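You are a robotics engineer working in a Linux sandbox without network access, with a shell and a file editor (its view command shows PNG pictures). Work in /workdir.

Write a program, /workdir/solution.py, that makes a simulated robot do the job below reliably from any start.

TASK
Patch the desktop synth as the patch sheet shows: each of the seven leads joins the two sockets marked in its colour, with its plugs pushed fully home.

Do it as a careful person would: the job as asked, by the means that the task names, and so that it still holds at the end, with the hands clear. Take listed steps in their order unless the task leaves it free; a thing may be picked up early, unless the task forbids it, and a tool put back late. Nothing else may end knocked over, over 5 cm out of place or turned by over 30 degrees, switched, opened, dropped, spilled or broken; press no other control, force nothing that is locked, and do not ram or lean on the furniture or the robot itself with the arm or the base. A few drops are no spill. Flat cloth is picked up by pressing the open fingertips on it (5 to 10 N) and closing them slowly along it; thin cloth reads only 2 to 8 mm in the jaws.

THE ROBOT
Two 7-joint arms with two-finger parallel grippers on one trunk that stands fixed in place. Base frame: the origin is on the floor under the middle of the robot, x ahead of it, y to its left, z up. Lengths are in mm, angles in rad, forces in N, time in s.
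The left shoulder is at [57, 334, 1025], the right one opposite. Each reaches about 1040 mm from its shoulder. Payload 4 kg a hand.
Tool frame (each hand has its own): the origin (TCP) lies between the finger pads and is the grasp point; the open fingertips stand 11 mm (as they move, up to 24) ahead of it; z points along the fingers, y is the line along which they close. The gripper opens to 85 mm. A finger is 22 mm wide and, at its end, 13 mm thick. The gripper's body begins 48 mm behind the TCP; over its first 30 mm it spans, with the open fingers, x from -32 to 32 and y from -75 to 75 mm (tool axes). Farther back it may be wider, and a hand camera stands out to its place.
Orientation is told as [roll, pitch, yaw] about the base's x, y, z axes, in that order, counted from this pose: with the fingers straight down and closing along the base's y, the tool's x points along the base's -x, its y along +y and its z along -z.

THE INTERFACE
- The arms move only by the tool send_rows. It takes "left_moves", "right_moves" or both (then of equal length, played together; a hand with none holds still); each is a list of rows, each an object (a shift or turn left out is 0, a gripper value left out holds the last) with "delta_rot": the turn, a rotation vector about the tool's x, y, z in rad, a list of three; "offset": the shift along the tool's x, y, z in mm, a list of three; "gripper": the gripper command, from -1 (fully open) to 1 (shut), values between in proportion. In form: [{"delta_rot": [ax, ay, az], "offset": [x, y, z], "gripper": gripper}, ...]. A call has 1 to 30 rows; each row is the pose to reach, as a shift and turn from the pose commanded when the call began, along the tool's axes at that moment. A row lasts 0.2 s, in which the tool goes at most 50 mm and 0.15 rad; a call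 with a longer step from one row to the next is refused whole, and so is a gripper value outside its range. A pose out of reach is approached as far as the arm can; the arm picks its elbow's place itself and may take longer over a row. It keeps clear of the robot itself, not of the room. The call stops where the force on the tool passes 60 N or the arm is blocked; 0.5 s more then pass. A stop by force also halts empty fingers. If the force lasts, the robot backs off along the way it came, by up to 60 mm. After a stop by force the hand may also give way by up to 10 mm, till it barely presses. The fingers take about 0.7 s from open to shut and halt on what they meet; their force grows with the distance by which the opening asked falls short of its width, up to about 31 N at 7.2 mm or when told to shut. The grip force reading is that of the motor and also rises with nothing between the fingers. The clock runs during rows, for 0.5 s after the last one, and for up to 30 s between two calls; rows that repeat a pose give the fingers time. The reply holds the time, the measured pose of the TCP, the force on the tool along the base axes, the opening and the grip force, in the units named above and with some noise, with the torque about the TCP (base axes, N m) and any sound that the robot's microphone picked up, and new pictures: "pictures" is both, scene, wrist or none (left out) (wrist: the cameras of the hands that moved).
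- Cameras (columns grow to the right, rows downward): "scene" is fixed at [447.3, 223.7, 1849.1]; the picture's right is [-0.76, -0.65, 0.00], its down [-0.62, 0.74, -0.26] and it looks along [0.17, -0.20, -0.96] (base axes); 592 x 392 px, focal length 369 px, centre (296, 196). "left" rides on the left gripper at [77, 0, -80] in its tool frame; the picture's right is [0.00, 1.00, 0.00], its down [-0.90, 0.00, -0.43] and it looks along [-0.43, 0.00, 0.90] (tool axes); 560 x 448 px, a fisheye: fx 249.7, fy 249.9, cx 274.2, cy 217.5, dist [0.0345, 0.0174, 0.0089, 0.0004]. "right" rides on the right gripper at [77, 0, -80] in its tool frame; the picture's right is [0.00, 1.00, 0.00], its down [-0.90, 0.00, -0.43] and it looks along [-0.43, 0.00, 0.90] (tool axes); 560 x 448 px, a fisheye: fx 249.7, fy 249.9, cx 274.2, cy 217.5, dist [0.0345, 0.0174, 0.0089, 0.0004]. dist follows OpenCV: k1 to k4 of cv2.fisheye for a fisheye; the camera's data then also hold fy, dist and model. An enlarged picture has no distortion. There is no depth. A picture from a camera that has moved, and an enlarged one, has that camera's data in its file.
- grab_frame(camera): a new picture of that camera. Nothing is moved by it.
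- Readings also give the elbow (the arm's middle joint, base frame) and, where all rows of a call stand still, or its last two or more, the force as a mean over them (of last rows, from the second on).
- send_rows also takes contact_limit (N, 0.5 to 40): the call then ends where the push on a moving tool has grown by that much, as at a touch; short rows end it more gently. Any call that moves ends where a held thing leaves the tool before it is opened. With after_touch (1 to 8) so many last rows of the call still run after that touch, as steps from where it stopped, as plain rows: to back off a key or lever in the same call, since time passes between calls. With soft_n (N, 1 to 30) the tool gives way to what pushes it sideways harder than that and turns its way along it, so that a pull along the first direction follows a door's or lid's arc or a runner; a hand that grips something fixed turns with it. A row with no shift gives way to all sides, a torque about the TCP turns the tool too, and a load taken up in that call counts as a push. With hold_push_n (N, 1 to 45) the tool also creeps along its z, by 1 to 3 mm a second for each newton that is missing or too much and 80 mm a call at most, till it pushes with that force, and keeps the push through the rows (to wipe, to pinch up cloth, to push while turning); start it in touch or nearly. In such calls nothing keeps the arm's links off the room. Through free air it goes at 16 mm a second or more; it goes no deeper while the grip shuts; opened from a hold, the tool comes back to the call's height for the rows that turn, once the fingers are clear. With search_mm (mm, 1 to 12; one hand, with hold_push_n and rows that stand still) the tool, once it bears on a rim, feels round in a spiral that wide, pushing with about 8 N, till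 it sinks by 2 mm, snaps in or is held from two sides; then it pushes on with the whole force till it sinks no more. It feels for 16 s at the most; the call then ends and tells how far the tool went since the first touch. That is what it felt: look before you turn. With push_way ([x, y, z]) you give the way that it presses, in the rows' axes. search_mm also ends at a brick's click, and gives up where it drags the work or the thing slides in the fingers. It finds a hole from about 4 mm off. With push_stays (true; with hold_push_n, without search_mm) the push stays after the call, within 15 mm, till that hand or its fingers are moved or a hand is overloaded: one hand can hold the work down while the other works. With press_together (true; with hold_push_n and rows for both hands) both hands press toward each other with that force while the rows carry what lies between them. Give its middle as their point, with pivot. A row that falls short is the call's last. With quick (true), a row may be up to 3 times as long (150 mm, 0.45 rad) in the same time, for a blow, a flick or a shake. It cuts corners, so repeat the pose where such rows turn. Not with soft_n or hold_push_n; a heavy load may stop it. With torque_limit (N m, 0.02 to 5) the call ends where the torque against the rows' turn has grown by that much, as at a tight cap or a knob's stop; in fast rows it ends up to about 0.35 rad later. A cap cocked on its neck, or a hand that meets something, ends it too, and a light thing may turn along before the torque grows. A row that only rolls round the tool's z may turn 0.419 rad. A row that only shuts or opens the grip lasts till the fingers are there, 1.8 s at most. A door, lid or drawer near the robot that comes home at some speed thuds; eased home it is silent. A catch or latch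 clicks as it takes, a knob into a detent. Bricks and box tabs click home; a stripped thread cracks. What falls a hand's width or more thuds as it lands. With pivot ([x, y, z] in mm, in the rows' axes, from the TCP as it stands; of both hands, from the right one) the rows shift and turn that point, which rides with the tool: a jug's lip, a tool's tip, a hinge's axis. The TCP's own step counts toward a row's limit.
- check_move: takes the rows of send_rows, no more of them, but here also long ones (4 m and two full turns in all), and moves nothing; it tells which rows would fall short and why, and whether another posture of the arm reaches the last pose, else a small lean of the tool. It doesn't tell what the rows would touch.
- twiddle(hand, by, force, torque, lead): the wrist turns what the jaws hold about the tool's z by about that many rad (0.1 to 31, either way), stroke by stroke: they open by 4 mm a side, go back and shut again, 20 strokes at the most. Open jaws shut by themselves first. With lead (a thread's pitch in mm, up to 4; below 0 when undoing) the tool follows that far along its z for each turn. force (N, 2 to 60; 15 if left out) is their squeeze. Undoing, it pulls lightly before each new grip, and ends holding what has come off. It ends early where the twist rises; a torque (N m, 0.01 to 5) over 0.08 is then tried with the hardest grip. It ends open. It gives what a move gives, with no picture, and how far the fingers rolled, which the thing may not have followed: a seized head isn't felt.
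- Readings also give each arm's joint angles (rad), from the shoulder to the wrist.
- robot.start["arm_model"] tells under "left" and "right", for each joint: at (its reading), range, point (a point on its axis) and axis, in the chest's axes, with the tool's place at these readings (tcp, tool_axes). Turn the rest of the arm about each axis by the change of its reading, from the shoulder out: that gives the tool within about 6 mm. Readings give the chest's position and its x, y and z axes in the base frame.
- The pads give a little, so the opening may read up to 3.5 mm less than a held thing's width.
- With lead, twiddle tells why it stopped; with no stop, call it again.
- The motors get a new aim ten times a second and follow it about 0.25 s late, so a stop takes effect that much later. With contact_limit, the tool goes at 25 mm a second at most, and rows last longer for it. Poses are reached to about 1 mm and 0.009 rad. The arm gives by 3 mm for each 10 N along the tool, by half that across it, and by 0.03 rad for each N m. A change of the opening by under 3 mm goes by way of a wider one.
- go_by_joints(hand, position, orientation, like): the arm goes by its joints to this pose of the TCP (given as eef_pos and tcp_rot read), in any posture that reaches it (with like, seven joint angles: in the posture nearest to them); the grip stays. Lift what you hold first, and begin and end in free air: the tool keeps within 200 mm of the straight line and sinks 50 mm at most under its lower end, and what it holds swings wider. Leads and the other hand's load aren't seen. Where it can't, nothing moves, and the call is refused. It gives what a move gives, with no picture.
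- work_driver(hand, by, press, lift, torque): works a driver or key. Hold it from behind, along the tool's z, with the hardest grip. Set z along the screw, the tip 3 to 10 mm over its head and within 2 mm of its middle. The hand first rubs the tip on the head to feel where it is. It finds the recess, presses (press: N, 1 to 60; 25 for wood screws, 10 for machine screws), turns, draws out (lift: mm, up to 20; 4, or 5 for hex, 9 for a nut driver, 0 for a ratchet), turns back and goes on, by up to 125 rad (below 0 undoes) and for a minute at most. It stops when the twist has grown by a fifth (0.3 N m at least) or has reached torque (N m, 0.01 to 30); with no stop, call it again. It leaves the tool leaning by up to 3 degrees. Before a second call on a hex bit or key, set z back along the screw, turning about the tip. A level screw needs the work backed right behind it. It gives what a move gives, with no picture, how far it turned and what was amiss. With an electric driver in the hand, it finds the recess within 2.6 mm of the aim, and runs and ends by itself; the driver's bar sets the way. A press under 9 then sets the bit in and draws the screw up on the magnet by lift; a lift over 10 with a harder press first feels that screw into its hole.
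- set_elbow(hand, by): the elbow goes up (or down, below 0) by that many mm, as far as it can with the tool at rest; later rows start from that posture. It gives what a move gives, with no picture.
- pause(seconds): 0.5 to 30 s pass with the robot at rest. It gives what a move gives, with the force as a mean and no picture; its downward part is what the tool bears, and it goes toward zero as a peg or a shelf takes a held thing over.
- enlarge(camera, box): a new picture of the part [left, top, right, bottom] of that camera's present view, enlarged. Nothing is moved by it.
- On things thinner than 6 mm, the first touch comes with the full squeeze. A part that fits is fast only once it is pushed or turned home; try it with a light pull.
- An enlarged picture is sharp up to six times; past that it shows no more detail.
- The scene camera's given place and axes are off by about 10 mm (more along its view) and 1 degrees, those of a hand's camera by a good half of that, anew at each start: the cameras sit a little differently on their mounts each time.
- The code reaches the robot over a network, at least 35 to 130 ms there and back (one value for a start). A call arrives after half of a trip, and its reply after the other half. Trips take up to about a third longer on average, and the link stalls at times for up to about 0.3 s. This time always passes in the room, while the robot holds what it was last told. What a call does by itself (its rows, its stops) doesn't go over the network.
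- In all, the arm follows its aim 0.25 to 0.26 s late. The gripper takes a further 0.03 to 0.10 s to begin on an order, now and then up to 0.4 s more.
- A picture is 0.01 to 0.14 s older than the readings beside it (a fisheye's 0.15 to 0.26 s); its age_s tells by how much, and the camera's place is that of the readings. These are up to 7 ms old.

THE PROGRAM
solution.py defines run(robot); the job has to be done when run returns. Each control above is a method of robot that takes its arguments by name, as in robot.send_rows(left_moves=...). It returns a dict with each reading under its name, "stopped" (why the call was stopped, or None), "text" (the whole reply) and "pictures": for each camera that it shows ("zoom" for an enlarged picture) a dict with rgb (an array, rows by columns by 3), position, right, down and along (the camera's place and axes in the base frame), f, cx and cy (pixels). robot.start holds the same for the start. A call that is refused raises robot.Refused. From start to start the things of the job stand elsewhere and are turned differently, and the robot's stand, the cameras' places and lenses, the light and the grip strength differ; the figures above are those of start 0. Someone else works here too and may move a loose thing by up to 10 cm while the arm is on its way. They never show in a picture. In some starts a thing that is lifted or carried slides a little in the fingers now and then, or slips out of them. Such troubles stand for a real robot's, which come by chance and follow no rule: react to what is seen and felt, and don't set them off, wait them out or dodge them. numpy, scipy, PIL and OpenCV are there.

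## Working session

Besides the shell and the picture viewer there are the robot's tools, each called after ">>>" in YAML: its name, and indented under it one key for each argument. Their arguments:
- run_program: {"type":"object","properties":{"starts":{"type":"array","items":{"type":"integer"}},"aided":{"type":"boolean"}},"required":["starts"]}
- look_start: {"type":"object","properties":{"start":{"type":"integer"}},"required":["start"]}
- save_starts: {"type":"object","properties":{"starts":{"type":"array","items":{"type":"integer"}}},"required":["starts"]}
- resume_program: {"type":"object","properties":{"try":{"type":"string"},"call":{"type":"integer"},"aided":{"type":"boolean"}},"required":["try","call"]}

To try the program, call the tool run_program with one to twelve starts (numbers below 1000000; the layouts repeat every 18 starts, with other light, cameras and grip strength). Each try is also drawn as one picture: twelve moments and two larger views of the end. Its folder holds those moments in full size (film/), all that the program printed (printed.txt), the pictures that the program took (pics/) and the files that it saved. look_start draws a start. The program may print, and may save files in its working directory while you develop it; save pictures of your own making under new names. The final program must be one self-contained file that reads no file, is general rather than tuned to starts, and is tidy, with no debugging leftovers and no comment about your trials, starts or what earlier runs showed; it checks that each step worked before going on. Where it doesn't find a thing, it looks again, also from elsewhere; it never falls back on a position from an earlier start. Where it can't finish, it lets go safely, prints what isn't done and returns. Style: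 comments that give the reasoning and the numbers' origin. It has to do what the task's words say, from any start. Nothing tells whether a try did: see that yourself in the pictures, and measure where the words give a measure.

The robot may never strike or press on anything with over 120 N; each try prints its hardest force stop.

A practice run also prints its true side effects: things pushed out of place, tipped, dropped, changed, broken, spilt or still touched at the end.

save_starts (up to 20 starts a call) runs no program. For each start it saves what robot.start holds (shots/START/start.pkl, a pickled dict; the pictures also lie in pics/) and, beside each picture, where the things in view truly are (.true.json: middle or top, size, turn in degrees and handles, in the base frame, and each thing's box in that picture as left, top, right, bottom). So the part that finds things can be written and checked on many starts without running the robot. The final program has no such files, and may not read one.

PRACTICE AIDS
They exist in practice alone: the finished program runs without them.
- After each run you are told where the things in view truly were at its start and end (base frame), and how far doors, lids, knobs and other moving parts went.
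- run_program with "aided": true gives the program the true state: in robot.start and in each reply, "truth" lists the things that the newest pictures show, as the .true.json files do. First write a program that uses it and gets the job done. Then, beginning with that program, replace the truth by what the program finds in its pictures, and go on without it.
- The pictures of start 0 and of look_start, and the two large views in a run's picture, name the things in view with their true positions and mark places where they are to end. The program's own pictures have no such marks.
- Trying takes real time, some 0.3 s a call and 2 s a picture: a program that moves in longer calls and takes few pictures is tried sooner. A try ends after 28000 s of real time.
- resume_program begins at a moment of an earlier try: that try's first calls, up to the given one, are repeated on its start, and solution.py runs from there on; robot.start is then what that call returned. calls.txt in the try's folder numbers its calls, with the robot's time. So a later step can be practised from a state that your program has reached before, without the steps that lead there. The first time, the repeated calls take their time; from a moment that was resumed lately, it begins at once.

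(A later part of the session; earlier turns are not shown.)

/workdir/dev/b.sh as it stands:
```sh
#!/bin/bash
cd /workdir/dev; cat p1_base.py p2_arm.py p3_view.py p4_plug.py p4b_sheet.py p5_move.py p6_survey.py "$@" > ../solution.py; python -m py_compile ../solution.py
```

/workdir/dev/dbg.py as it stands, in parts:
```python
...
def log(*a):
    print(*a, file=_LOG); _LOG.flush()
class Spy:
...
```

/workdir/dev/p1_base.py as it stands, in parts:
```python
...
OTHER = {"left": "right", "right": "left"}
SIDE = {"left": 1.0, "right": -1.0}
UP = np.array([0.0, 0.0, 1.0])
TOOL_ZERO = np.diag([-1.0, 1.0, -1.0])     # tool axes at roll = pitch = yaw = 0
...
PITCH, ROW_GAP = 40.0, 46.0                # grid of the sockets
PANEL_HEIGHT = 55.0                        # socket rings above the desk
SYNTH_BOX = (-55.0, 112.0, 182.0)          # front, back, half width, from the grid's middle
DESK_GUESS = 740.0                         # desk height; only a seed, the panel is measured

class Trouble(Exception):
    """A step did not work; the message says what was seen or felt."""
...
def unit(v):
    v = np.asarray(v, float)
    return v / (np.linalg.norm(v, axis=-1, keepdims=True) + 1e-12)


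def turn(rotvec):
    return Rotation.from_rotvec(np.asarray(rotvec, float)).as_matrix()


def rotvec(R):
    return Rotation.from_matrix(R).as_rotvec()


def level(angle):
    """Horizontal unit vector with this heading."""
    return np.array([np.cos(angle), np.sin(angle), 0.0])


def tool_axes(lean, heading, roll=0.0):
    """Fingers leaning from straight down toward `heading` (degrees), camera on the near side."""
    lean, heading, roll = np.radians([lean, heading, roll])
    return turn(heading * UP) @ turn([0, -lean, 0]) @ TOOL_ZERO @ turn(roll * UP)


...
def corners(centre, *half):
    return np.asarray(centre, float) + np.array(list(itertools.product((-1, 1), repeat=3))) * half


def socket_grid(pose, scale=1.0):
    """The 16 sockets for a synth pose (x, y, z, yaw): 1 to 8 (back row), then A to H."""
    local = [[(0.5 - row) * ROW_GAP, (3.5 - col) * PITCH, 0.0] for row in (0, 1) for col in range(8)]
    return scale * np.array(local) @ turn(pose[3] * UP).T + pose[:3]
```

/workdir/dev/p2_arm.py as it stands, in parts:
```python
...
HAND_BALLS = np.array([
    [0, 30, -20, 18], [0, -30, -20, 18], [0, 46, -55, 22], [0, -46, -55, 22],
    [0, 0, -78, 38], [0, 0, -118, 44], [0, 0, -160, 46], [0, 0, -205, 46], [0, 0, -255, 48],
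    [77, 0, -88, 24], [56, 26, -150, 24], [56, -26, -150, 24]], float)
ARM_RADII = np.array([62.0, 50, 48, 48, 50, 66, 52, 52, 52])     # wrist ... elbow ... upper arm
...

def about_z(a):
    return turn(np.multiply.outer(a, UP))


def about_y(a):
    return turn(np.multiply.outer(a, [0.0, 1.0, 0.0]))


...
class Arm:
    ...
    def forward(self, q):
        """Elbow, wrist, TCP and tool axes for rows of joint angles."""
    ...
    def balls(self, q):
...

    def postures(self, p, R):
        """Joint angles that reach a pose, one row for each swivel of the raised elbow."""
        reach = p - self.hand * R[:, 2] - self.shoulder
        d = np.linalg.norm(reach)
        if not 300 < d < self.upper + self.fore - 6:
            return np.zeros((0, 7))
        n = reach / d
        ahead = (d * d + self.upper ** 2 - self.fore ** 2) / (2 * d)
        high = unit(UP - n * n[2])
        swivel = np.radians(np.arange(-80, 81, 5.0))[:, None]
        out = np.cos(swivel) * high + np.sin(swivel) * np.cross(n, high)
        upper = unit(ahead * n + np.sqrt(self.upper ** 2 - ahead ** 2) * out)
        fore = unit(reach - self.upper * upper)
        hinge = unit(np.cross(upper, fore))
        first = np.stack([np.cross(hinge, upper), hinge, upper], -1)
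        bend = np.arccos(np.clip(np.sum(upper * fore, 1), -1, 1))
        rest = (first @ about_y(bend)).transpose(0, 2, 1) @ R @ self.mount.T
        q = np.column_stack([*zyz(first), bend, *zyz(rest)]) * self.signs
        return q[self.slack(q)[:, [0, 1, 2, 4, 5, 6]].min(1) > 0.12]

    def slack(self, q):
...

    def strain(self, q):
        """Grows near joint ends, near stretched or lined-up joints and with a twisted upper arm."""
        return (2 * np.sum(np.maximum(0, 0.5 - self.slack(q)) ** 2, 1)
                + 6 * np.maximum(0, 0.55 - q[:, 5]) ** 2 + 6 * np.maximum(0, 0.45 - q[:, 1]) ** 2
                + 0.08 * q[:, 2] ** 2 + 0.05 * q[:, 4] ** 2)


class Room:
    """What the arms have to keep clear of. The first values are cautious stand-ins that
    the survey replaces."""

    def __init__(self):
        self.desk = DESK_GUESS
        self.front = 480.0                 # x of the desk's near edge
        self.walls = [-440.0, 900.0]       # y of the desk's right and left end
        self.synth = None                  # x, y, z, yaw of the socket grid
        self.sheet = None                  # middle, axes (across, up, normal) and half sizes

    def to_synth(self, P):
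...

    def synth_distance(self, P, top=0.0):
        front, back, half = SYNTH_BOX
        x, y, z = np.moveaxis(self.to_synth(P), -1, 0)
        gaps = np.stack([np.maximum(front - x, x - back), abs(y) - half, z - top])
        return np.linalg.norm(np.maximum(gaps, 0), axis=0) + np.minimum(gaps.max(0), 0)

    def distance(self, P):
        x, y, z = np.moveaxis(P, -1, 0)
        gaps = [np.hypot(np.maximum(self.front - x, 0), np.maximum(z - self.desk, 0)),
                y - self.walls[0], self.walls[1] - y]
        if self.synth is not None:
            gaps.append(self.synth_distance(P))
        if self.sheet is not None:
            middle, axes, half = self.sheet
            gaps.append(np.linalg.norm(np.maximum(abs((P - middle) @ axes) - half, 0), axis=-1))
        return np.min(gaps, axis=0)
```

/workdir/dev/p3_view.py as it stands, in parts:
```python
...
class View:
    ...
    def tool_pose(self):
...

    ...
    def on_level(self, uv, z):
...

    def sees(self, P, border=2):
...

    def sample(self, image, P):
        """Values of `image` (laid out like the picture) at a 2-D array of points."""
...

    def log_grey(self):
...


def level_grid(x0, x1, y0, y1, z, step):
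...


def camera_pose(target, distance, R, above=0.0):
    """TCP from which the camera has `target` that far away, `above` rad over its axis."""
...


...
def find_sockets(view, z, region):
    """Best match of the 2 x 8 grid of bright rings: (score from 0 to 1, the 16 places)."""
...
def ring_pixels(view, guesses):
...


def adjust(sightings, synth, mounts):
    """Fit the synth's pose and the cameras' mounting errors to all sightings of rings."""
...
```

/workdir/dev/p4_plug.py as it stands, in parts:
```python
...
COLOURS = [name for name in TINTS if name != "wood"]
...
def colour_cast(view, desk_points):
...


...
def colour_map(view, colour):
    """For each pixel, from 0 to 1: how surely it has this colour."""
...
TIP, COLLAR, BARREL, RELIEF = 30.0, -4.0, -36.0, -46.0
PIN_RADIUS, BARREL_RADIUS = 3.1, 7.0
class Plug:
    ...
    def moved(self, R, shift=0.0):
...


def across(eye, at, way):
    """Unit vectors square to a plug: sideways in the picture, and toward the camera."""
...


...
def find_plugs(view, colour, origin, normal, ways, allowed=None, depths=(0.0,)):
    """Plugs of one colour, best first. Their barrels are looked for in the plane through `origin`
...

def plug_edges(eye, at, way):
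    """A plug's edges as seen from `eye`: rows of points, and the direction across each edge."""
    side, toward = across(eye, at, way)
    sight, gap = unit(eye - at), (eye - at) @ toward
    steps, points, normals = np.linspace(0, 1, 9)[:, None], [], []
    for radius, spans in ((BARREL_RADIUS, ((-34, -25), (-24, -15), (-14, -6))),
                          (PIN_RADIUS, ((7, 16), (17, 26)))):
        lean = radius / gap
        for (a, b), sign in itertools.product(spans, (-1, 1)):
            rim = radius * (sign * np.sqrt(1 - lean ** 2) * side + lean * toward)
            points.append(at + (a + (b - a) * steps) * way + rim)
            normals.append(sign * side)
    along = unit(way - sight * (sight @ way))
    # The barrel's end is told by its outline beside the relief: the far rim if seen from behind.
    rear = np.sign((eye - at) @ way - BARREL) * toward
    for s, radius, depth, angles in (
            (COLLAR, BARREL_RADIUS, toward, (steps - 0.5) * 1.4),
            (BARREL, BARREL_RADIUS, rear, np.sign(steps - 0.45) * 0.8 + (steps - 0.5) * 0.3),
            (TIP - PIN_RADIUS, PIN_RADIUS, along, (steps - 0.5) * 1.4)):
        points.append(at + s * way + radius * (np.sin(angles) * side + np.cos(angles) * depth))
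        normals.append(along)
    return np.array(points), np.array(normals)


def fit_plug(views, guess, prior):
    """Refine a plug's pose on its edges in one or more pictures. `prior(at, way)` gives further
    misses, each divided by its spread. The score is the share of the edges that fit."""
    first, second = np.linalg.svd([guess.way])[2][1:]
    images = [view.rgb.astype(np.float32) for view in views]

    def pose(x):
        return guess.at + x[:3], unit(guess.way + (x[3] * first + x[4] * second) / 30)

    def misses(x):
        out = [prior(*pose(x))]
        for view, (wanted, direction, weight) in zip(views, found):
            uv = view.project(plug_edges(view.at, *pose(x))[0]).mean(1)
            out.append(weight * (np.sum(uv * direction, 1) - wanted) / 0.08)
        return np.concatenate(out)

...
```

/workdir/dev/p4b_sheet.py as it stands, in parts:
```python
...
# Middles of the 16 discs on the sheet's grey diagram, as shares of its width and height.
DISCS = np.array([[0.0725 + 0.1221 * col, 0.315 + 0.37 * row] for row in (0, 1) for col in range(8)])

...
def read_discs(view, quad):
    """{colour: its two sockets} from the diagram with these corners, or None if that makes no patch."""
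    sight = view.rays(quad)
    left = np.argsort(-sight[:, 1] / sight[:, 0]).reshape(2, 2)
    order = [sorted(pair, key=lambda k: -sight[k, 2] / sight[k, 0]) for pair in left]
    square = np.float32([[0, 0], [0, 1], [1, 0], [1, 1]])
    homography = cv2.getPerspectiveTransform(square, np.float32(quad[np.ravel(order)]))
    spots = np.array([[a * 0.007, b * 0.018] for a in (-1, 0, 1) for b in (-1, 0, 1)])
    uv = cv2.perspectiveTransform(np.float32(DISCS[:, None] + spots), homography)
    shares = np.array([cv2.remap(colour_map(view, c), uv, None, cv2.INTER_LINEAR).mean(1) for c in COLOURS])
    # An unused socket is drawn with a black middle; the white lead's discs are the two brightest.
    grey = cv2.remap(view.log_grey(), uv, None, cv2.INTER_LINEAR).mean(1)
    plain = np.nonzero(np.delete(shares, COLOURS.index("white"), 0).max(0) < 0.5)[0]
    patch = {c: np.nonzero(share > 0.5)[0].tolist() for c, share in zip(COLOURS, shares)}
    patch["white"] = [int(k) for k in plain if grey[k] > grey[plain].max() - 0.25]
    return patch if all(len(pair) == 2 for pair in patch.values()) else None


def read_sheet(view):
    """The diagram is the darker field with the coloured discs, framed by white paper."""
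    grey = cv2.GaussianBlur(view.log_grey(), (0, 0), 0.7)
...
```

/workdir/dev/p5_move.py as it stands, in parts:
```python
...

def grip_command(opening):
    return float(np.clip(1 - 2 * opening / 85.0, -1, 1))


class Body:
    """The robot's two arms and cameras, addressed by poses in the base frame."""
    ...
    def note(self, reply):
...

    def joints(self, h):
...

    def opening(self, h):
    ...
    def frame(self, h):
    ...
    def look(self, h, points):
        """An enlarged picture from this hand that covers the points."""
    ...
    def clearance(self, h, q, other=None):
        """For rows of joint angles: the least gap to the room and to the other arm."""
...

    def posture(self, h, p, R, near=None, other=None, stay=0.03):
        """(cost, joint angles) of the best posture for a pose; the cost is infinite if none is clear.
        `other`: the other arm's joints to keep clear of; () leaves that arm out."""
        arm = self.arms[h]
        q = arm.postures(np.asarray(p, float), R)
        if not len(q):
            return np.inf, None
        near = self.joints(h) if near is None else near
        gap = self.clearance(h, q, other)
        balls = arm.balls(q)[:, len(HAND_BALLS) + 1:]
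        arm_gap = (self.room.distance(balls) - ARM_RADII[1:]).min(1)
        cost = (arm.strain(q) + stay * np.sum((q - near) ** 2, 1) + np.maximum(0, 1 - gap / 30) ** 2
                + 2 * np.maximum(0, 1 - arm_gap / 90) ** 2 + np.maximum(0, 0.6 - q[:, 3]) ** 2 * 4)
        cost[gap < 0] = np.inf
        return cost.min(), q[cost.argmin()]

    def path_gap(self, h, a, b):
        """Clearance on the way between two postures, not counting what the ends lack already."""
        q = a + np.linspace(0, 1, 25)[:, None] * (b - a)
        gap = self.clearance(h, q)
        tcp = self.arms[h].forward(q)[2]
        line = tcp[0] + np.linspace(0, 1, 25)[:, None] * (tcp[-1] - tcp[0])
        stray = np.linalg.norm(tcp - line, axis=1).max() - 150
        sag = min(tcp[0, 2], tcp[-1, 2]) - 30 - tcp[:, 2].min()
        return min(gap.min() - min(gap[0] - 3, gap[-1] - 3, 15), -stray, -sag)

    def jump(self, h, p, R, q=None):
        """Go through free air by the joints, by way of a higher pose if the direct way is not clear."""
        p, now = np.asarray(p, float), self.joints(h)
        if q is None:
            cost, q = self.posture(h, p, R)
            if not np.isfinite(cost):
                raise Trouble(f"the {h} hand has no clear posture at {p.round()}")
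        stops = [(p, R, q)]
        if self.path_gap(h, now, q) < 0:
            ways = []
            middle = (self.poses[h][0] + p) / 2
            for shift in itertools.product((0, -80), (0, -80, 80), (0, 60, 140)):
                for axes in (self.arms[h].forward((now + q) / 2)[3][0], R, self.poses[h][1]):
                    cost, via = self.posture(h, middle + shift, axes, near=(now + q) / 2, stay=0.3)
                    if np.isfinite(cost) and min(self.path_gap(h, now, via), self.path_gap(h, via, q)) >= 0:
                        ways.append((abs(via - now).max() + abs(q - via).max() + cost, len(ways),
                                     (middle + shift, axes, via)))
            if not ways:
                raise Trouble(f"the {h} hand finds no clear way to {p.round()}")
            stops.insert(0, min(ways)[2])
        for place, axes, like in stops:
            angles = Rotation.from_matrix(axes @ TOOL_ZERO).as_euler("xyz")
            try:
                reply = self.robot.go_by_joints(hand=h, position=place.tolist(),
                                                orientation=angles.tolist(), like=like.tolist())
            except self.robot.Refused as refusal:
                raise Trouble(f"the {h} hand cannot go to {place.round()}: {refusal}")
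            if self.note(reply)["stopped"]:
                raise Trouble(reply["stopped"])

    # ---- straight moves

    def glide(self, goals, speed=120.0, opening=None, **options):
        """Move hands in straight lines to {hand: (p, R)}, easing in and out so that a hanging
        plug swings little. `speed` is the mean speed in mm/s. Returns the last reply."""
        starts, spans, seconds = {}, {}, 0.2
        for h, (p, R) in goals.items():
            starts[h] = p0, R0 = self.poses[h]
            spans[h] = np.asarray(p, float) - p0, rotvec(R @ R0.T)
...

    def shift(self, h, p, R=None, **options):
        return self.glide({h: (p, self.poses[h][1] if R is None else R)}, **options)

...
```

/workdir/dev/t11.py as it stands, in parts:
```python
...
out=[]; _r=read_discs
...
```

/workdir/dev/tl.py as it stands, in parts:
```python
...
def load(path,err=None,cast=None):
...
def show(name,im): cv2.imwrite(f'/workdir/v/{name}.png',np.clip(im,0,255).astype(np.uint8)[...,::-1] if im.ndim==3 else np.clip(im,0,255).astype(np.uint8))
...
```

View /workdir/v/a.png

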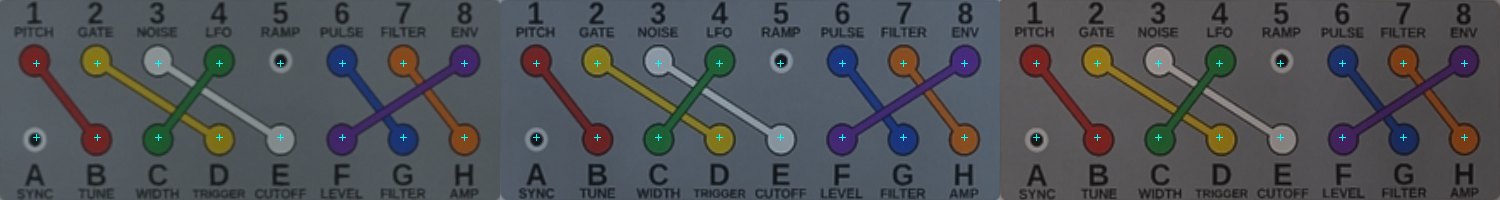

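```bash
cd /workdir; python - <<'E'
s=open('/workdir/dev/p4b_sheet.py').read()
s=s.replace("0.315 + 0.37 * row","0.305 + 0.39 * row")
a=s.index("    # An unused socket"); b=s.index("    return patch if all")
s=s[:a]+'''    patch = {c: np.nonzero(share > 0.5)[0].tolist() for c, share in zip(COLOURS, shares)}
    # An unused socket has a black middle; the white lead's discs are brighter than the field beside them.
    grey, field = (cv2.remap(view.log_grey(), places, None, cv2.INTER_LINEAR) for places in (
        uv, cv2.perspectiveTransform(np.float32(DISCS[:, None] + spots + [0.05, 0]), homography)))
    plain = np.delete(shares, COLOURS.index("white"), 0).max(0) < 0.5
    patch["white"] = np.nonzero(plain & (np.median(grey, 1) > np.median(field) + 0.1))[0].tolist()
'''+s[b:]
open('/workdir/dev/p4b_sheet.py','w').write(s)
E
python dev/t11.py | cut -c1-150
cat > dev/t12.py <<'E'
exec(open('/workdir/dev/tl.py').read())
EL=[-0.791, -4.187, 2.45, -0.129, -1.789, -1.313]; ER=[6.284, -1.595, 12.431, 0.377, 0.636, -0.064]
P='runs/006_start0/pics/'; out=[]
for n,E,at,w in (('050',ER,[15.9,0,39.2],[.639,0,.769]),('069',EL,[19,.35,35.6],[.686,0,.727]),('079',EL,[19,.35,35.6],[.686,0,.727]),('106',ER,[15.9,0,39.2],[.639,0,.769])):
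    v=load(P+n+'_zoom',E); p,R=v.tool_pose(); g=Plug(at,w).moved(R,p)
    side,tow=across(v.at,g.at,g.way)
    s,t=np.meshgrid(np.arange(-55,36,.1),np.arange(-15,15,.1),indexing='ij')
    im=v.sample(v.rgb,g.at+s[...,None]*g.way+t[...,None]*side); out.append(255*(im/255.)**.7)
show('a',np.hstack(out))
E
python dev/t12.py
```

```text
0 {'red': [0, 9], 'yellow': [1, 11], 'white': [2, 12], 'green': [3, 10], 'blue': [5, 14], 'orange': [6, 15], 'purple': [7, 13]} 0.8696317672729492
13 {'red': [0, 9], 'yellow': [1, 11], 'white': [2, 12], 'green': [3, 10], 'blue': [5, 14], 'orange': [6, 15], 'purple': [7, 13]} 0.3780558109283447
15 None 2.0298478603363037
16 {'red': [0, 9], 'yellow': [1, 11], 'white': [2, 12], 'green': [3, 10], 'blue': [5, 14], 'orange': [6, 15], 'purple': [7, 13]} 0.7079112529754639
```

View /workdir/v/a.png

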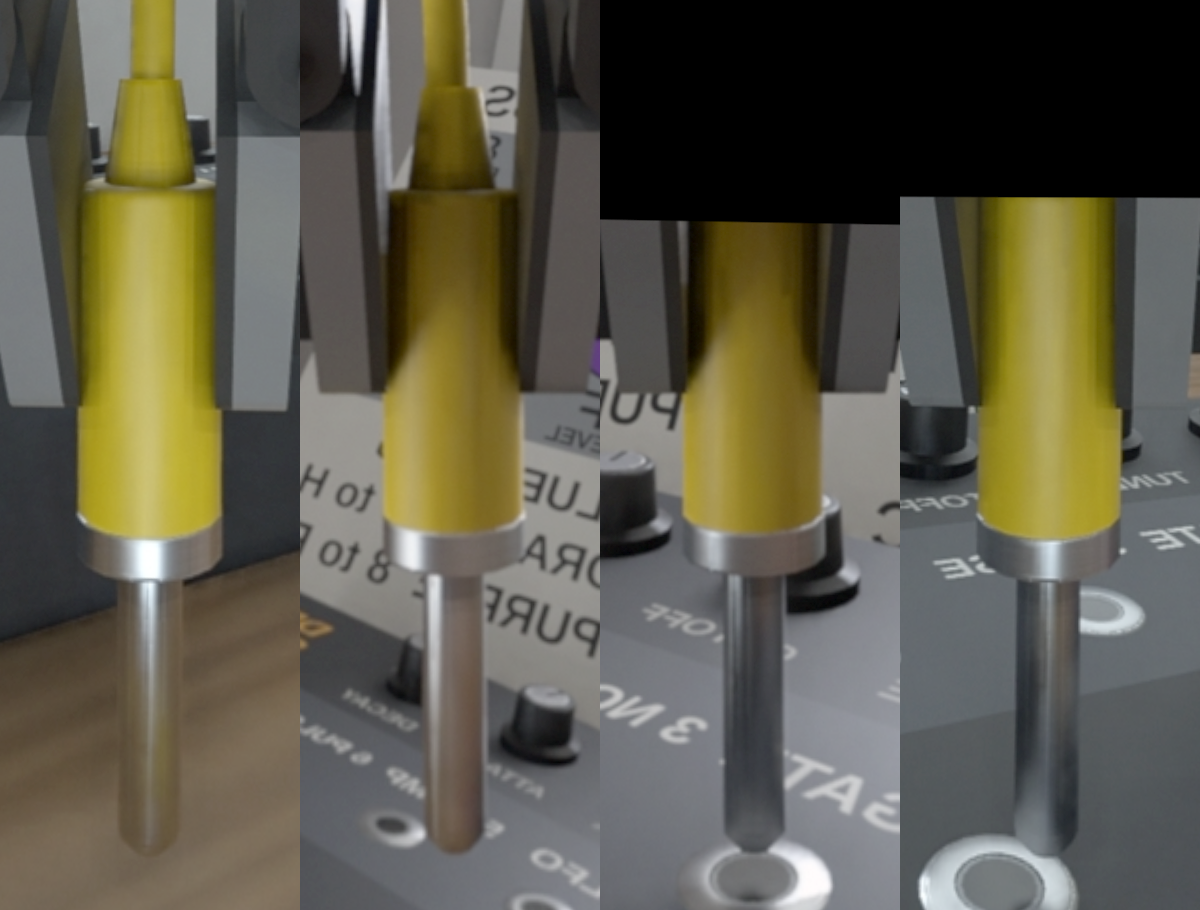

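```bash
cd /workdir; python - <<'E'
s=open('/workdir/dev/p2_arm.py').read()
a=s.index("def about_z"); b=s.index("def zyz")
s=s[:a]+'''def about(axis, angles):
    """Rotation matrices about a coordinate axis."""
    i, j = (axis + 1) % 3, (axis + 2) % 3
    R = np.tile(np.eye(3), (len(angles), 1, 1))
    R[:, i, i] = R[:, j, j] = np.cos(angles)
    R[:, j, i], R[:, i, j] = np.sin(angles), -np.sin(angles)
    return R


'''+s[b:]
s=s.replace("about_z(","about(2, ").replace("about_y(","about(1, ")
s=s.replace('''        return q[self.slack(q)[:, [0, 1, 2, 4, 5, 6]].min(1) > 0.12]
''','''        flipped = q * [1, 1, 1, 1, 1, -1, 1] - np.pi * np.sign(q) * [0, 0, 0, 0, 1, 0, 1]
        q = np.concatenate([q, flipped])                 # the wrist can be bent either way
        return q[self.slack(q).min(1) > 0.1]

    def track(self, q, p, R):
        """The postures on a straight move to a pose, for rows of starting postures. The robot
        spends the least joint motion on such a move, so its elbow drifts."""
        _, _, p0, R0 = self.forward(q)
        shift, spin = p - p0, rotvec(R @ R0.transpose(0, 2, 1))
        count = int(3 + np.linalg.norm(shift[0]) / 15 + np.linalg.norm(spin[0]) / 0.1)
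        nudges, path = np.vstack([np.zeros(7), 1e-4 * np.eye(7)]), []
        for k in np.arange(1, count + 1) / count:
            _, _, ps, Rs = self.forward((q[:, None] + nudges).reshape(-1, 7))
            E = np.repeat(turn(k * spin) @ R0, 8, 0) @ Rs.transpose(0, 2, 1)
            miss = np.hstack([(np.repeat(p0 + k * shift, 8, 0) - ps) / 1000,
                              (E - E.transpose(0, 2, 1))[:, [2, 0, 1], [1, 2, 0]] / 2]).reshape(-1, 8, 6)
            J = (miss[:, :1] - miss[:, 1:]) / 1e-4
            q = q + (J @ np.linalg.solve(J.transpose(0, 2, 1) @ J + 1e-5 * np.eye(6), miss[:, 0, :, None]))[..., 0]
            path.append(q)
        return np.array(path)
''')
a=s.index("    def strain"); b=s.index("class Room")
s=s[:a]+'''    def strain(self, q):
        """Grows near joint ends, near stretched or lined-up joints and with a twisted upper arm."""
        slack = self.slack(q)
        return (np.sum(2 * np.maximum(0, 0.5 - slack) ** 2 + 30 * np.maximum(0, 0.1 - slack), 1)
                + 3 * np.maximum(0, 0.55 - abs(q[:, 5])) ** 2 + 6 * np.maximum(0, 0.45 - abs(q[:, 1])) ** 2
                + 0.08 * q[:, 2] ** 2 + 0.03 * q[:, 4] ** 2)


'''+s[b:]
s=s.replace("        self.sheet = None                  # middle, axes (across, up, normal) and half sizes\n","")
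a=s.index("            gaps.append(self.synth_distance(P))"); b=s.index("        return np.min(gaps, axis=0)")
s=s[:a]+'''            gaps += [self.box_distance(P, SYNTH_BOX), self.box_distance(P, SHEET_BOX)]
'''+s[b:]
a=s.index("    def synth_distance"); b=s.index("    def distance")
s=s[:a]+'''    def box_distance(self, P, box):
        front, back, half, top = box
        x, y, z = np.moveaxis(self.to_synth(P), -1, 0)
        gaps = np.stack([np.maximum(front - x, x - back), abs(y) - half, z - top])
        return np.linalg.norm(np.maximum(gaps, 0), axis=0) + np.minimum(gaps.max(0), 0)

'''+s[b:]
open('/workdir/dev/p2_arm.py','w').write(s)
s=open('/workdir/dev/p1_base.py').read()
s=s.replace("SYNTH_BOX = (-55.0, 112.0, 182.0)          # front, back, half width, from the grid's middle\n",
"SYNTH_BOX = (-55.0, 112.0, 182.0, 0.0)     # front, back, half width and top, from the grid's middle\nSHEET_BOX = (118.0, 400.0, 260.0, 280.0)   # the space behind the synth in which the sheet stands\n")
open('/workdir/dev/p1_base.py','w').write(s)

s=open('/workdir/dev/p5_move.py').read()
a=s.index("    def posture(self"); b=s.index("    def path_gap")
s=s[:a]+'''    def burden(self, h, q, other=None):
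        """How bad rows of joint angles are: strained, near the room or the other arm, or in them."""
        gap = self.clearance(h, q, other)
        links = self.arms[h].balls(q)[:, len(HAND_BALLS) + 1:]
        arm_gap = (self.room.distance(links) - ARM_RADII[1:]).min(1)
        return (self.arms[h].strain(q) + np.maximum(0, 1 - gap / 30) ** 2
                + 2 * np.maximum(0, 1 - arm_gap / 80) ** 2 + UNFIT * (gap < 0))

    def posture(self, h, p, R, near=None, other=None, stay=0.03):
        """(cost, joint angles) of the best posture for a pose; the cost is UNFIT or more if none is clear.
        `other`: the other arm's joints to keep clear of; () leaves that arm out."""
        q = self.arms[h].postures(np.asarray(p, float), R)
        # With the camera toward the robot the wrist is rolled half a turn, one way or the other. Each
        # hand keeps to the way that lets it turn inward, so that it never unwinds with a lead in it.
        q = q[SIDE[h] * (q[:, 4] + q[:, 6]) > -1]
        if not len(q):
            return 2 * UNFIT, None
        near = self.joints(h) if near is None else near
        cost = self.burden(h, q, other) + stay * np.sum((q - near) ** 2, 1)
        return cost.min(), q[cost.argmin()]

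    def heading(self, h, p, inward):
        """A heading (degrees) that many degrees inward of the line from the shoulder to p."""
        reach = np.asarray(p) - self.arms[h].shoulder
        return np.degrees(np.arctan2(reach[1], reach[0])) - SIDE[h] * inward

'''+s[b:]
s=s.replace("if not np.isfinite(cost):","if cost >= UNFIT:").replace("if np.isfinite(cost) and","if cost < UNFIT and")
s=s.replace("def grip_command(","UNFIT = 100.0\n\n\ndef grip_command(")
open('/workdir/dev/p5_move.py','w').write(s)
E
cat > dev/t13.py <<'E'
exec(open('/workdir/dev/tl.py').read()); exec(open('/workdir/dev/p5_move.py').read())
class Fake: pass
r=Fake(); r.start=pickle.load(open('shots/0/start.pkl','rb')); b=Body(r)
for xs,ys in ((722,-150),(722,90),(705,-30)):
    b.room.synth=np.array([xs,ys,795,0.]); b.room.walls[0]=max(ys-530,-680) if ys<80 else -455; S=socket_grid(b.room.synth)
    for h,k in (('left',6),('left',5),('left',13),('left',0),('right',9),('right',3),('right',7),('right',15)):
        row=[]
        for lean in (33,38,43,48):
            best=[]
            for inw in (-30,-20,15,25,35,45):
                R=tool_axes(lean,b.heading(h,S[k],inw)); p=S[k]+[0,0,26]-R@[0,0,15]
                cs=[b.posture(h,p+[0,0,z],R,other=(),stay=0) for z in (0,110)]
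                best.append((max(c[0] for c in cs),inw,cs[0][1]))
            c,inw,q=min(best[2:],key=lambda t:t[0]); c2=min(t[0] for t in best[:2])
            row.append('%d: %.1f in%d q6=%.1f (%.1f)'%(lean,c,inw,q[5] if q is not None else 0,c2))
        print(ys,h[0],k,' | '.join(row))
t=time.time(); q=b.arms['right'].postures(p,R); path=b.arms['right'].track(q,p+[-100,50,50],R); print(path.shape,time.time()-t, np.abs(b.arms['right'].forward(path[-1])[2]-p-[-100,50,50]).max(1).round(0))
E
python dev/t13.py
```

```text
-150 l 6 33: 200.0 in15 q6=0.0 (200.0) | 38: 200.0 in15 q6=-0.9 (200.0) | 43: 0.2 in15 q6=-0.8 (0.0) | 48: 0.4 in25 q6=-0.8 (0.0)
-150 l 5 33: 200.0 in15 q6=-1.0 (200.0) | 38: 0.2 in15 q6=-0.8 (0.0) | 43: 0.2 in25 q6=-0.9 (0.0) | 48: 0.4 in15 q6=-0.6 (0.0)
-150 l 13 33: 0.2 in25 q6=-1.0 (0.0) | 38: 0.2 in35 q6=-1.0 (0.0) | 43: 0.1 in25 q6=-0.8 (0.0) | 48: 0.1 in15 q6=-0.6 (0.0)
-150 l 0 33: 0.2 in45 q6=-1.1 (0.0) | 38: 0.1 in45 q6=-1.1 (0.0) | 43: 0.1 in25 q6=-0.7 (0.0) | 48: 0.1 in15 q6=-0.6 (0.1)
-150 r 9 33: 0.0 in45 q6=0.7 (0.2) | 38: 0.0 in45 q6=0.6 (0.1) | 43: 0.0 in45 q6=0.6 (0.1) | 48: 0.1 in35 q6=0.5 (0.1)
-150 r 3 33: 0.0 in35 q6=0.5 (0.2) | 38: 0.0 in45 q6=0.6 (0.1) | 43: 0.1 in45 q6=0.6 (0.1) | 48: 0.2 in15 q6=-0.5 (0.1)
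-150 r 7 33: 0.0 in45 q6=0.7 (0.2) | 38: 0.0 in45 q6=0.6 (0.1) | 43: 0.0 in45 q6=0.6 (0.1) | 48: 0.0 in45 q6=0.6 (0.1)
-150 r 15 33: 0.0 in45 q6=0.6 (0.2) | 38: 0.0 in45 q6=0.6 (0.1) | 43: 0.0 in45 q6=0.6 (0.1) | 48: 0.0 in45 q6=0.5 (0.1)
90 l 6 33: 0.2 in45 q6=-1.1 (0.0) | 38: 0.1 in45 q6=-1.1 (0.0) | 43: 0.1 in25 q6=-0.7 (0.0) | 48: 0.2 in15 q6=-0.6 (0.1)
90 l 5 33: 0.2 in45 q6=-1.1 (0.0) | 38: 0.1 in45 q6=-1.1 (0.0) | 43: 0.1 in25 q6=-0.6 (0.0) | 48: 0.2 in15 q6=-0.6 (0.1)
90 l 13 33: 0.2 in45 q6=-1.0 (0.0) | 38: 0.1 in35 q6=-0.8 (0.0) | 43: 0.1 in15 q6=-0.5 (0.1) | 48: 0.1 in15 q6=-0.6 (0.1)
90 l 0 33: 0.2 in45 q6=-1.0 (0.0) | 38: 0.1 in25 q6=-0.6 (0.0) | 43: 0.1 in15 q6=-0.6 (0.1) | 48: 0.1 in15 q6=-0.5 (0.1)
90 r 9 33: 0.0 in25 q6=0.7 (0.2) | 38: 0.0 in25 q6=0.6 (0.2) | 43: 0.0 in25 q6=0.5 (0.1) | 48: 0.1 in15 q6=0.5 (0.1)
90 r 3 33: 0.0 in25 q6=0.7 (0.2) | 38: 0.0 in25 q6=0.5 (0.2) | 43: 0.0 in45 q6=0.8 (0.1) | 48: 0.3 in45 q6=0.8 (0.1)
90 r 7 33: 0.0 in35 q6=0.6 (0.2) | 38: 0.0 in45 q6=0.7 (0.1) | 43: 0.0 in45 q6=0.7 (0.1) | 48: 0.0 in45 q6=0.8 (0.1)
90 r 15 33: 0.0 in45 q6=0.7 (0.2) | 38: 0.0 in45 q6=0.7 (0.1) | 43: 0.0 in45 q6=0.7 (0.1) | 48: 0.0 in45 q6=0.8 (0.1)
-30 l 6 33: 0.2 in35 q6=-1.1 (0.0) | 38: 0.1 in45 q6=-1.2 (0.0) | 43: 0.1 in25 q6=-0.7 (0.0) | 48: 0.4 in15 q6=-0.6 (0.0)
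-30 l 5 33: 0.2 in45 q6=-1.2 (0.0) | 38: 0.1 in45 q6=-1.1 (0.0) | 43: 0.1 in25 q6=-0.7 (0.0) | 48: 0.3 in15 q6=-0.5 (0.1)
-30 l 13 33: 0.2 in45 q6=-1.1 (0.0) | 38: 0.1 in45 q6=-1.1 (0.0) | 43: 0.1 in25 q6=-0.6 (0.0) | 48: 0.1 in15 q6=-0.6 (0.1)
-30 l 0 33: 0.2 in45 q6=-1.0 (0.0) | 38: 0.1 in35 q6=-0.8 (0.0) | 43: 0.1 in15 q6=-0.5 (0.1) | 48: 0.1 in15 q6=-0.6 (0.1)
-30 r 9 33: 0.0 in35 q6=0.6 (0.2) | 38: 0.0 in45 q6=0.7 (0.1) | 43: 0.0 in35 q6=0.5 (0.1) | 48: 0.1 in25 q6=0.5 (0.1)
-30 r 3 33: 0.0 in35 q6=0.6 (0.2) | 38: 0.0 in45 q6=0.7 (0.1) | 43: 0.1 in45 q6=0.7 (0.1) | 48: 0.3 in15 q6=0.5 (0.1)
-30 r 7 33: 0.0 in45 q6=0.7 (0.2) | 38: 0.0 in45 q6=0.6 (0.1) | 43: 0.0 in45 q6=0.6 (0.1) | 48: 0.0 in45 q6=0.6 (0.1)
-30 r 15 33: 0.0 in45 q6=0.6 (0.2) | 38: 0.0 in45 q6=0.6 (0.1) | 43: 0.0 in45 q6=0.6 (0.1) | 48: 0.1 in45 q6=0.6 (0.1)
(11, 65, 7) 0.011819839477539062 [0. 0. 0. 0. 0. 0. 0. 0. 0. 0. 0. 0. 0. 0. 0. 0. 0. 0. 0. 0. 0. 0. 0. 0. 0. 0. 0. 0. 0. 0. 0. 0. 0. 0. 0. 0. 0. 0. 0. 0. 0. 0. 0. 0. 0. 0. 0. 0. 0. 0. 0. 0. 0. 0. 0. 0. 0. 0. 0. 0. 0. 0. 0. 0. 0.]
```

```bash
cd /workdir
python - <<'E'
s=open('/workdir/dev/p5_move.py').read()
s=s.replace("q = q[SIDE[h] * (q[:, 4] + q[:, 6]) > -1]","q = q[q[:, 4] + q[:, 6] < 1]")
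a=s.index("    def jump(self"); b=s.index("    # ---- straight moves")
s=s[:a]+'''    def by_joints(self, h, p, R, q):
        angles = Rotation.from_matrix(R @ TOOL_ZERO).as_euler("xyz")
        try:
            reply = self.robot.go_by_joints(hand=h, position=p.tolist(), orientation=angles.tolist(),
                                            like=q.tolist())
        except self.robot.Refused as refusal:
            raise Trouble(f"the {h} hand cannot go to {p.round()}: {refusal}")
        if self.note(reply)["stopped"]:
            raise Trouble(reply["stopped"])

    def jump(self, h, p, R, q=None):
        """Go through free air by the joints, by way of a higher pose if the direct way is not clear."""
        p, now = np.asarray(p, float), self.joints(h)
        if q is None:
            cost, q = self.posture(h, p, R)
            if cost >= UNFIT:
                raise Trouble(f"the {h} hand has no clear posture at {p.round()}")
        if self.path_gap(h, now, q) < 0:
            ways = []
            _, _, _, (halfway,) = self.arms[h].forward((now + q) / 2)
            middle = (self.poses[h][0] + p) / 2
            for shift in itertools.product((0, -80, -160), (0, -80, 80), (0, 60, 140)):
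                for axes in (halfway, R, self.poses[h][1]):
                    cost, via = self.posture(h, middle + shift, axes, (now + q) / 2, stay=0.3, any_roll=True)
                    if cost < UNFIT and min(self.path_gap(h, now, via), self.path_gap(h, via, q)) >= 0:
                        ways.append((abs(via - now).max() + abs(q - via).max() + cost, len(ways),
                                     (middle + shift, axes, via)))
            if not ways:
                raise Trouble(f"the {h} hand finds no clear way to {p.round()}")
            self.by_joints(h, *min(ways)[2])
        self.by_joints(h, p, R, q)

    def swivel_for(self, h, p, R):
        """Before a straight move, set the elbow so that it cannot drift into trouble on the way."""
        arm, now = self.arms[h], self.joints(h)
        here = arm.postures(*self.poses[h])
        here = np.vstack([now, here[abs(here - now).max(1) < 1.6]])
        paths = arm.track(here, p, R)
        costs = self.burden(h, paths.reshape(-1, 7), ()).reshape(paths.shape[:2])
        costs = costs.max(0) + costs[-1] + self.burden(h, here) + 0.15 * np.sum((here - now) ** 2, 1)
        for k in np.argsort(costs)[:4]:
            if costs[k] > costs[0] - 1.0:
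                break
            between = arm.forward(np.linspace(now, here[k], 9))[2]
            if np.linalg.norm(between - np.linspace(between[0], between[-1], 9), axis=1).max() < 18:
                self.by_joints(h, *self.poses[h], here[k])
                return

'''+s[b:]
s=s.replace("def posture(self, h, p, R, near=None, other=None, stay=0.03):","def posture(self, h, p, R, near=None, other=None, stay=0.03, any_roll=False):")
s=s.replace("q = q[q[:, 4] + q[:, 6] < 1]","q = q[(q[:, 4] + q[:, 6] < 1) | any_roll]")
a=s.index("    def shift(self")
s=s[:a]+'''    def travel(self, goals, **options):
        """A longer straight move through free air, which has to arrive."""
        for h, (p, R) in goals.items():
            self.swivel_for(h, np.asarray(p, float), R)
        stopped = self.glide(goals, **options)["stopped"]
        if stopped:
            raise Trouble(stopped)
        for h, (p, R) in goals.items():
            if np.linalg.norm(self.poses[h][0] - p) > 20:
                raise Trouble(f"the {h} hand fell short of {np.round(p)}")

    def shift(self, h, p, R=None, **options):
        return self.glide({h: (p, self.poses[h][1] if R is None else R)}, **options)

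    def place(self, h, p, R=None, within=1.0, **options):
        """A short move that is repeated till it is exact: the first one may end 2 mm off."""
        for _ in range(3):
            stopped = self.shift(h, p, R, **options)["stopped"]
            if stopped:
                raise Trouble(stopped)
            if np.linalg.norm(self.poses[h][0] - p) < within:
                break

    def grip(self, h, opening):
        self.note(self.robot.send_rows(**{h + "_moves": [{"gripper": grip_command(opening)}]}))
        return self.opening(h)


'''
open('/workdir/dev/p5_move.py','w').write(s)

s=open('/workdir/dev/p4_plug.py').read()
a=s.index("def plug_edges"); b=s.index("def fit_plug")
s=s[:a]+'''def plug_edges(eye, at, way, held=False):
    """A plug's edges as seen from `eye`: rows of points, and the direction across each edge.
    The pads shade and hide the sides of a held barrel, all but its front."""
    side, toward = across(eye, at, way)
    sight, gap = unit(eye - at), (eye - at) @ toward
    steps, points, normals = np.linspace(0, 1, 9)[:, None], [], []
    barrel = ((-13, -11), (-10, -8), (-7, -5)) if held else ((-34, -25), (-24, -15), (-14, -6))
    for (a, b), radius in [(span, BARREL_RADIUS) for span in barrel] + [
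            ((7, 16), PIN_RADIUS), ((17, 26), PIN_RADIUS), ((-44.5, -40), 3.2 + 1.3 * (1 - steps[::-1] * 0.45 - 0.4)[::-1])]:
        lean = np.mean(radius) / gap
        for sign in (-1, 1):
            rim = radius * (sign * np.sqrt(1 - lean ** 2) * side + lean * toward)
            points.append(at + (a + (b - a) * steps) * way + rim)
            normals.append(sign * side)
    along = unit(way - sight * (sight @ way))
    # The barrel's end is told by its outline beside the relief: the far rim if seen from behind.
    rear = np.sign((eye - at) @ way - BARREL) * toward
    for s, radius, depth, angles in (
            (COLLAR, BARREL_RADIUS, toward, (steps - 0.5) * 1.4),
            (BARREL, BARREL_RADIUS, rear, np.sign(steps - 0.45) * 0.8 + (steps - 0.5) * 0.3),
            (TIP - PIN_RADIUS, PIN_RADIUS, along, (steps - 0.5) * 1.4)):
        points.append(at + s * way + radius * (np.sin(angles) * side + np.cos(angles) * depth))
        normals.append(along)
    return np.array(points), np.array(normals)


'''+s[b:]
s=s.replace("((-44.5, -40), 3.2 + 1.3 * (1 - steps[::-1] * 0.45 - 0.4)[::-1])]","((-44.5, -40), 3.3 + 0.6 * steps)]")
s=s.replace("def fit_plug(views, guess, prior):","def fit_plug(views, guess, prior, held=False):").replace("plug_edges(view.at, *pose(x))","plug_edges(view.at, *pose(x), held)")
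open('/workdir/dev/p4_plug.py','w').write(s)
E
cat > dev/p6_survey.py <<'E'
# --------------------------------------------------------------------------- the survey

LEVEL_WAYS = [level(angle) for angle in np.radians(np.arange(0, 360, 10))]


class Survey(Body):
    """Finds the synth, the wall, the sheet and the leads, and calibrates the hand cameras on the sockets."""

    def rest(self, h):
        """Out of the other hand's way, high over the desk's edge."""
        y = 0.0 if self.room.synth is None else self.room.synth[1]
        p = np.array([480, max(y / 2 + SIDE[h] * 270, self.room.walls[0] + 190), 1060])
        if np.linalg.norm(self.poses[h][0] - p) > 60:
            self.jump(h, p, tool_axes(20, self.heading(h, p, 30)))

    def sockets(self):
        return socket_grid(self.room.synth)

    def view_from(self, h, target, distance, leans, inward, above=0.15, rolls=(0,)):
        """Bring the camera to the easiest of several places from which it sees `target`."""
        options = []
        for rank, (lean, turned, roll) in enumerate(itertools.product(leans, inward, rolls)):
            R = tool_axes(lean, self.heading(h, target, turned), roll * SIDE[h])
            p = camera_pose(target, distance, R, above)
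            cost, q = self.posture(h, p, R)
            options.append((cost + 0.05 * rank, rank, p, R, q))
        for cost, _, p, R, q in sorted(options)[:3]:
            if cost < UNFIT:
                try:
                    self.jump(h, p, R, q)
                    return True
                except Trouble:
                    continue
        return False

    def find_synth(self):
        """Look along the desk until the grid of sockets is in view."""
        z = self.room.desk + PANEL_HEIGHT
        for h, y, distance in (("right", -60, 400), ("left", 60, 400), ("right", -250, 360), ("left", 300, 360)):
            self.rest(OTHER[h])
            if self.view_from(h, [705, y, z], distance, (15, 25), (15, 25), above=0.3):
                view = self.look(h, corners([705, y, z], 70, 290, 0))
                score, grid = find_sockets(view, z, (560, 900, y - 400, y + 400))
                rings = ring_pixels(view, grid)
                if score > 0.45 and len(rings) >= 13:
                    across = grid[0] - grid[7]
                    self.room.synth = np.r_[grid.mean(0), np.arctan2(-across[0], across[1])]
                    self.sightings = [(view, rings)]
                    return h
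        raise Trouble("the synth was not found")

    def sight_sockets(self, h):
        """Add one picture of the sockets to the calibration."""
        synth = self.room.synth
        view = self.look(h, corners(synth[:3], 45, 175, 0))
        # The uncalibrated camera is off by less than half a pitch; search only that near.
        x, y = synth[:2]
        _, grid = find_sockets(view, synth[2], (x - 60, x + 60, y - 190, y + 190))
        grid -= np.round((grid.mean(0)[1] - y) / PITCH) * (grid[0] - grid[1])
        rings = ring_pixels(view, grid)
        if len(rings) < 10:
            return False
        self.sightings.append((view, rings))
        self.room.synth, self.misfit = adjust(self.sightings, synth, list(self.mounts.values()))
        return True

    def calibrate(self, h):
        """Views that differ in lean, heading and roll separate the mount's error from the synth's place."""
        self.rest(OTHER[h])
        seen = 0
        for distance, leans, inward, rolls in (
                (290, (10, 20, 28), (18, 28), (0,)),
                (270, (25, 35), (0, 20), (70, 50)),
                (250, (35, 25), (55, 45), (0,)),
                (230, (38, 30), (20, 30), (0,))):
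            if self.view_from(h, self.room.synth[:3], distance, leans, inward, above=0.3, rolls=rolls):
                seen += self.sight_sockets(h)
                if seen == 1:
                    desk = level_grid(540, 900, -400, 600, self.room.desk, 5.0)
                    self.mounts[h].cast = colour_cast(self.frame(h), desk)
        if seen < 2:
            raise Trouble(f"the {h} camera could not be calibrated")
        self.room.desk = self.room.synth[2] - PANEL_HEIGHT

    def find_patch(self):
        """Read the sheet; a finger may hide part of it, so other places are tried too."""
        x, y, z = self.room.synth[:3]
        for h, lean, shift, distance in (("right", 38, 0, 470), ("left", 38, 0, 470), ("right", 50, -70, 450),
                                         ("left", 50, 70, 450), ("right", 30, 70, 500), ("left", 30, -70, 500)):
            middle = np.array([x + 230, y + shift, z + 100])
            self.rest(OTHER[h])
            if self.view_from(h, middle, distance, (lean, lean + 8), (0, 15), above=0.25):
                patch = read_sheet(self.look(h, corners(middle, 30, 270, 120)))
                if patch:
                    return patch
        raise Trouble("the patch sheet could not be read")

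    def find_wall(self, view):
        """The desk ends at a wall on the right: where its wood ends."""
        ys = np.arange(self.room.synth[1] - 200, -900, -4.0)
        points = np.stack(np.broadcast_arrays(np.arange(560, 760, 10.0)[:, None], ys, self.room.desk), -1)
        plain = view.sample(colour_map(view, "grey"), points) + ~view.sees(points)
        ends = np.nonzero(ndimage.minimum_filter1d(plain.mean(0), 9, origin=-4) > 0.6)[0]
        self.room.walls[0] = ys[ends[0]] + 5 if len(ends) else ys[-1]

    def on_desk(self, places):
        x, y, _ = places.T
        return ((x > self.room.front) & (y > self.room.walls[0] - 10)
                & (self.room.box_distance(places, SYNTH_BOX) > 0))

    def plugs_on_desk(self, view, colour):
        origin = view.on_level(view.centre, self.room.desk + BARREL_RADIUS)
        found = find_plugs(view, colour, origin, UP, LEVEL_WAYS, self.on_desk)
        return [plug for plug in found if plug.score > 0.68][:2]

    def scan(self, h, x, y, colours):
        """Look down on a part of the desk and note the plugs that lie there."""
        middle = np.array([x, y, self.room.desk])
        self.rest(OTHER[h])
        if not self.view_from(h, middle, 400, (5, 15), (20, 30, 45), above=0.2):
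            return
        if h == "right" and y < self.room.synth[1] - 200:
            self.find_wall(self.frame(h))
        view = self.look(h, corners(middle, 170, 190, 0))
        for colour in colours:
            plugs = self.plugs_on_desk(view, colour)
            log('  scan', colour, [(P3(p.at), P3(p.way[:2]), round(float(p.score), 2)) for p in plugs]) if plugs else 0
            if sum(plug.score for plug in plugs) > sum(plug.score for plug in self.lying.get(colour, [])):
                self.lying[colour] = plugs

    def survey(self):
        first = self.find_synth()
        self.calibrate(first)
        self.calibrate(OTHER[first])
        self.patch = self.find_patch()
        self.lying = {}
        y = self.room.synth[1]
        for h, x, shift in (("right", 670, -330), ("right", 610, 0), ("left", 670, 350)):
            self.scan(h, x, y + shift, COLOURS)


E
cat >> dev/dbg.py <<'E'
def P3(v, n=1): return np.round(np.asarray(v, float), n if np.abs(v).max() > 1.5 else 3).tolist()
E
cat > dev/e5.py <<'E'
def run(robot):
    b = Survey(Spy(robot))
    try:
        b.survey()
        log('synth', b.room.synth.round(3).tolist(), round(b.misfit, 2), 'wall', b.room.walls[0], b.patch)
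        log('mounts', [(m.error.round(2).tolist(), m.cast.round(3).tolist()) for m in b.mounts.values()])
        log('lying', {c: len(p) for c, p in b.lying.items()})
    except Exception: log(_tb.format_exc())
    _pk.dump(b.robot.calls, open('calls.pkl', 'wb'))
E
dev/b.sh dbg.py e5.py; python dev/t13.py | head -16
```

```text
-150 l 6 33: 200.0 in15 q6=0.0 (200.0) | 38: 200.0 in15 q6=0.8 (200.0) | 43: 0.0 in15 q6=0.5 (0.2) | 48: 0.3 in25 q6=0.5 (0.1)
-150 l 5 33: 200.0 in15 q6=0.9 (200.0) | 38: 0.0 in15 q6=0.6 (0.2) | 43: 0.0 in25 q6=0.6 (0.1) | 48: 0.3 in35 q6=0.7 (0.1)
-150 l 13 33: 0.0 in25 q6=0.8 (0.2) | 38: 0.0 in25 q6=0.6 (0.2) | 43: 0.0 in25 q6=0.5 (0.1) | 48: 0.1 in15 q6=0.5 (0.1)
-150 l 0 33: 0.0 in25 q6=0.6 (0.2) | 38: 0.0 in45 q6=0.8 (0.1) | 43: 0.0 in45 q6=0.7 (0.1) | 48: 0.0 in45 q6=0.7 (0.1)
-150 r 9 33: 0.0 in45 q6=0.7 (0.2) | 38: 0.0 in45 q6=0.6 (0.1) | 43: 0.0 in45 q6=0.6 (0.1) | 48: 0.1 in35 q6=0.5 (0.1)
-150 r 3 33: 0.0 in35 q6=0.5 (0.2) | 38: 0.0 in45 q6=0.6 (0.1) | 43: 0.1 in45 q6=0.6 (0.1) | 48: 0.2 in15 q6=-0.5 (0.1)
-150 r 7 33: 0.0 in45 q6=0.7 (0.2) | 38: 0.0 in45 q6=0.6 (0.1) | 43: 0.0 in45 q6=0.6 (0.1) | 48: 0.0 in45 q6=0.6 (0.1)
-150 r 15 33: 0.0 in45 q6=0.6 (0.2) | 38: 0.0 in45 q6=0.6 (0.1) | 43: 0.0 in45 q6=0.6 (0.1) | 48: 0.0 in45 q6=0.5 (0.1)
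90 l 6 33: 0.0 in25 q6=0.6 (0.2) | 38: 0.0 in45 q6=0.8 (0.1) | 43: 0.0 in45 q6=0.7 (0.1) | 48: 0.3 in15 q6=0.6 (0.1)
90 l 5 33: 0.0 in35 q6=0.6 (0.2) | 38: 0.0 in45 q6=0.7 (0.1) | 43: 0.1 in45 q6=0.7 (0.1) | 48: 0.3 in15 q6=0.5 (0.1)
90 l 13 33: 0.0 in45 q6=0.7 (0.2) | 38: 0.0 in45 q6=0.6 (0.1) | 43: 0.0 in45 q6=0.6 (0.1) | 48: 0.1 in35 q6=0.5 (0.1)
90 l 0 33: 0.0 in45 q6=0.7 (0.2) | 38: 0.0 in45 q6=0.6 (0.1) | 43: 0.0 in45 q6=0.6 (0.1) | 48: 0.0 in45 q6=0.6 (0.1)
90 r 9 33: 0.0 in25 q6=0.7 (0.2) | 38: 0.0 in25 q6=0.6 (0.2) | 43: 0.0 in25 q6=0.5 (0.1) | 48: 0.1 in15 q6=0.5 (0.1)
90 r 3 33: 0.0 in25 q6=0.7 (0.2) | 38: 0.0 in25 q6=0.5 (0.2) | 43: 0.0 in45 q6=0.8 (0.1) | 48: 0.3 in45 q6=0.8 (0.1)
90 r 7 33: 0.0 in35 q6=0.6 (0.2) | 38: 0.0 in45 q6=0.7 (0.1) | 43: 0.0 in45 q6=0.7 (0.1) | 48: 0.0 in45 q6=0.8 (0.1)
90 r 15 33: 0.0 in45 q6=0.7 (0.2) | 38: 0.0 in45 q6=0.7 (0.1) | 43: 0.0 in45 q6=0.7 (0.1) | 48: 0.0 in45 q6=0.8 (0.1)
```

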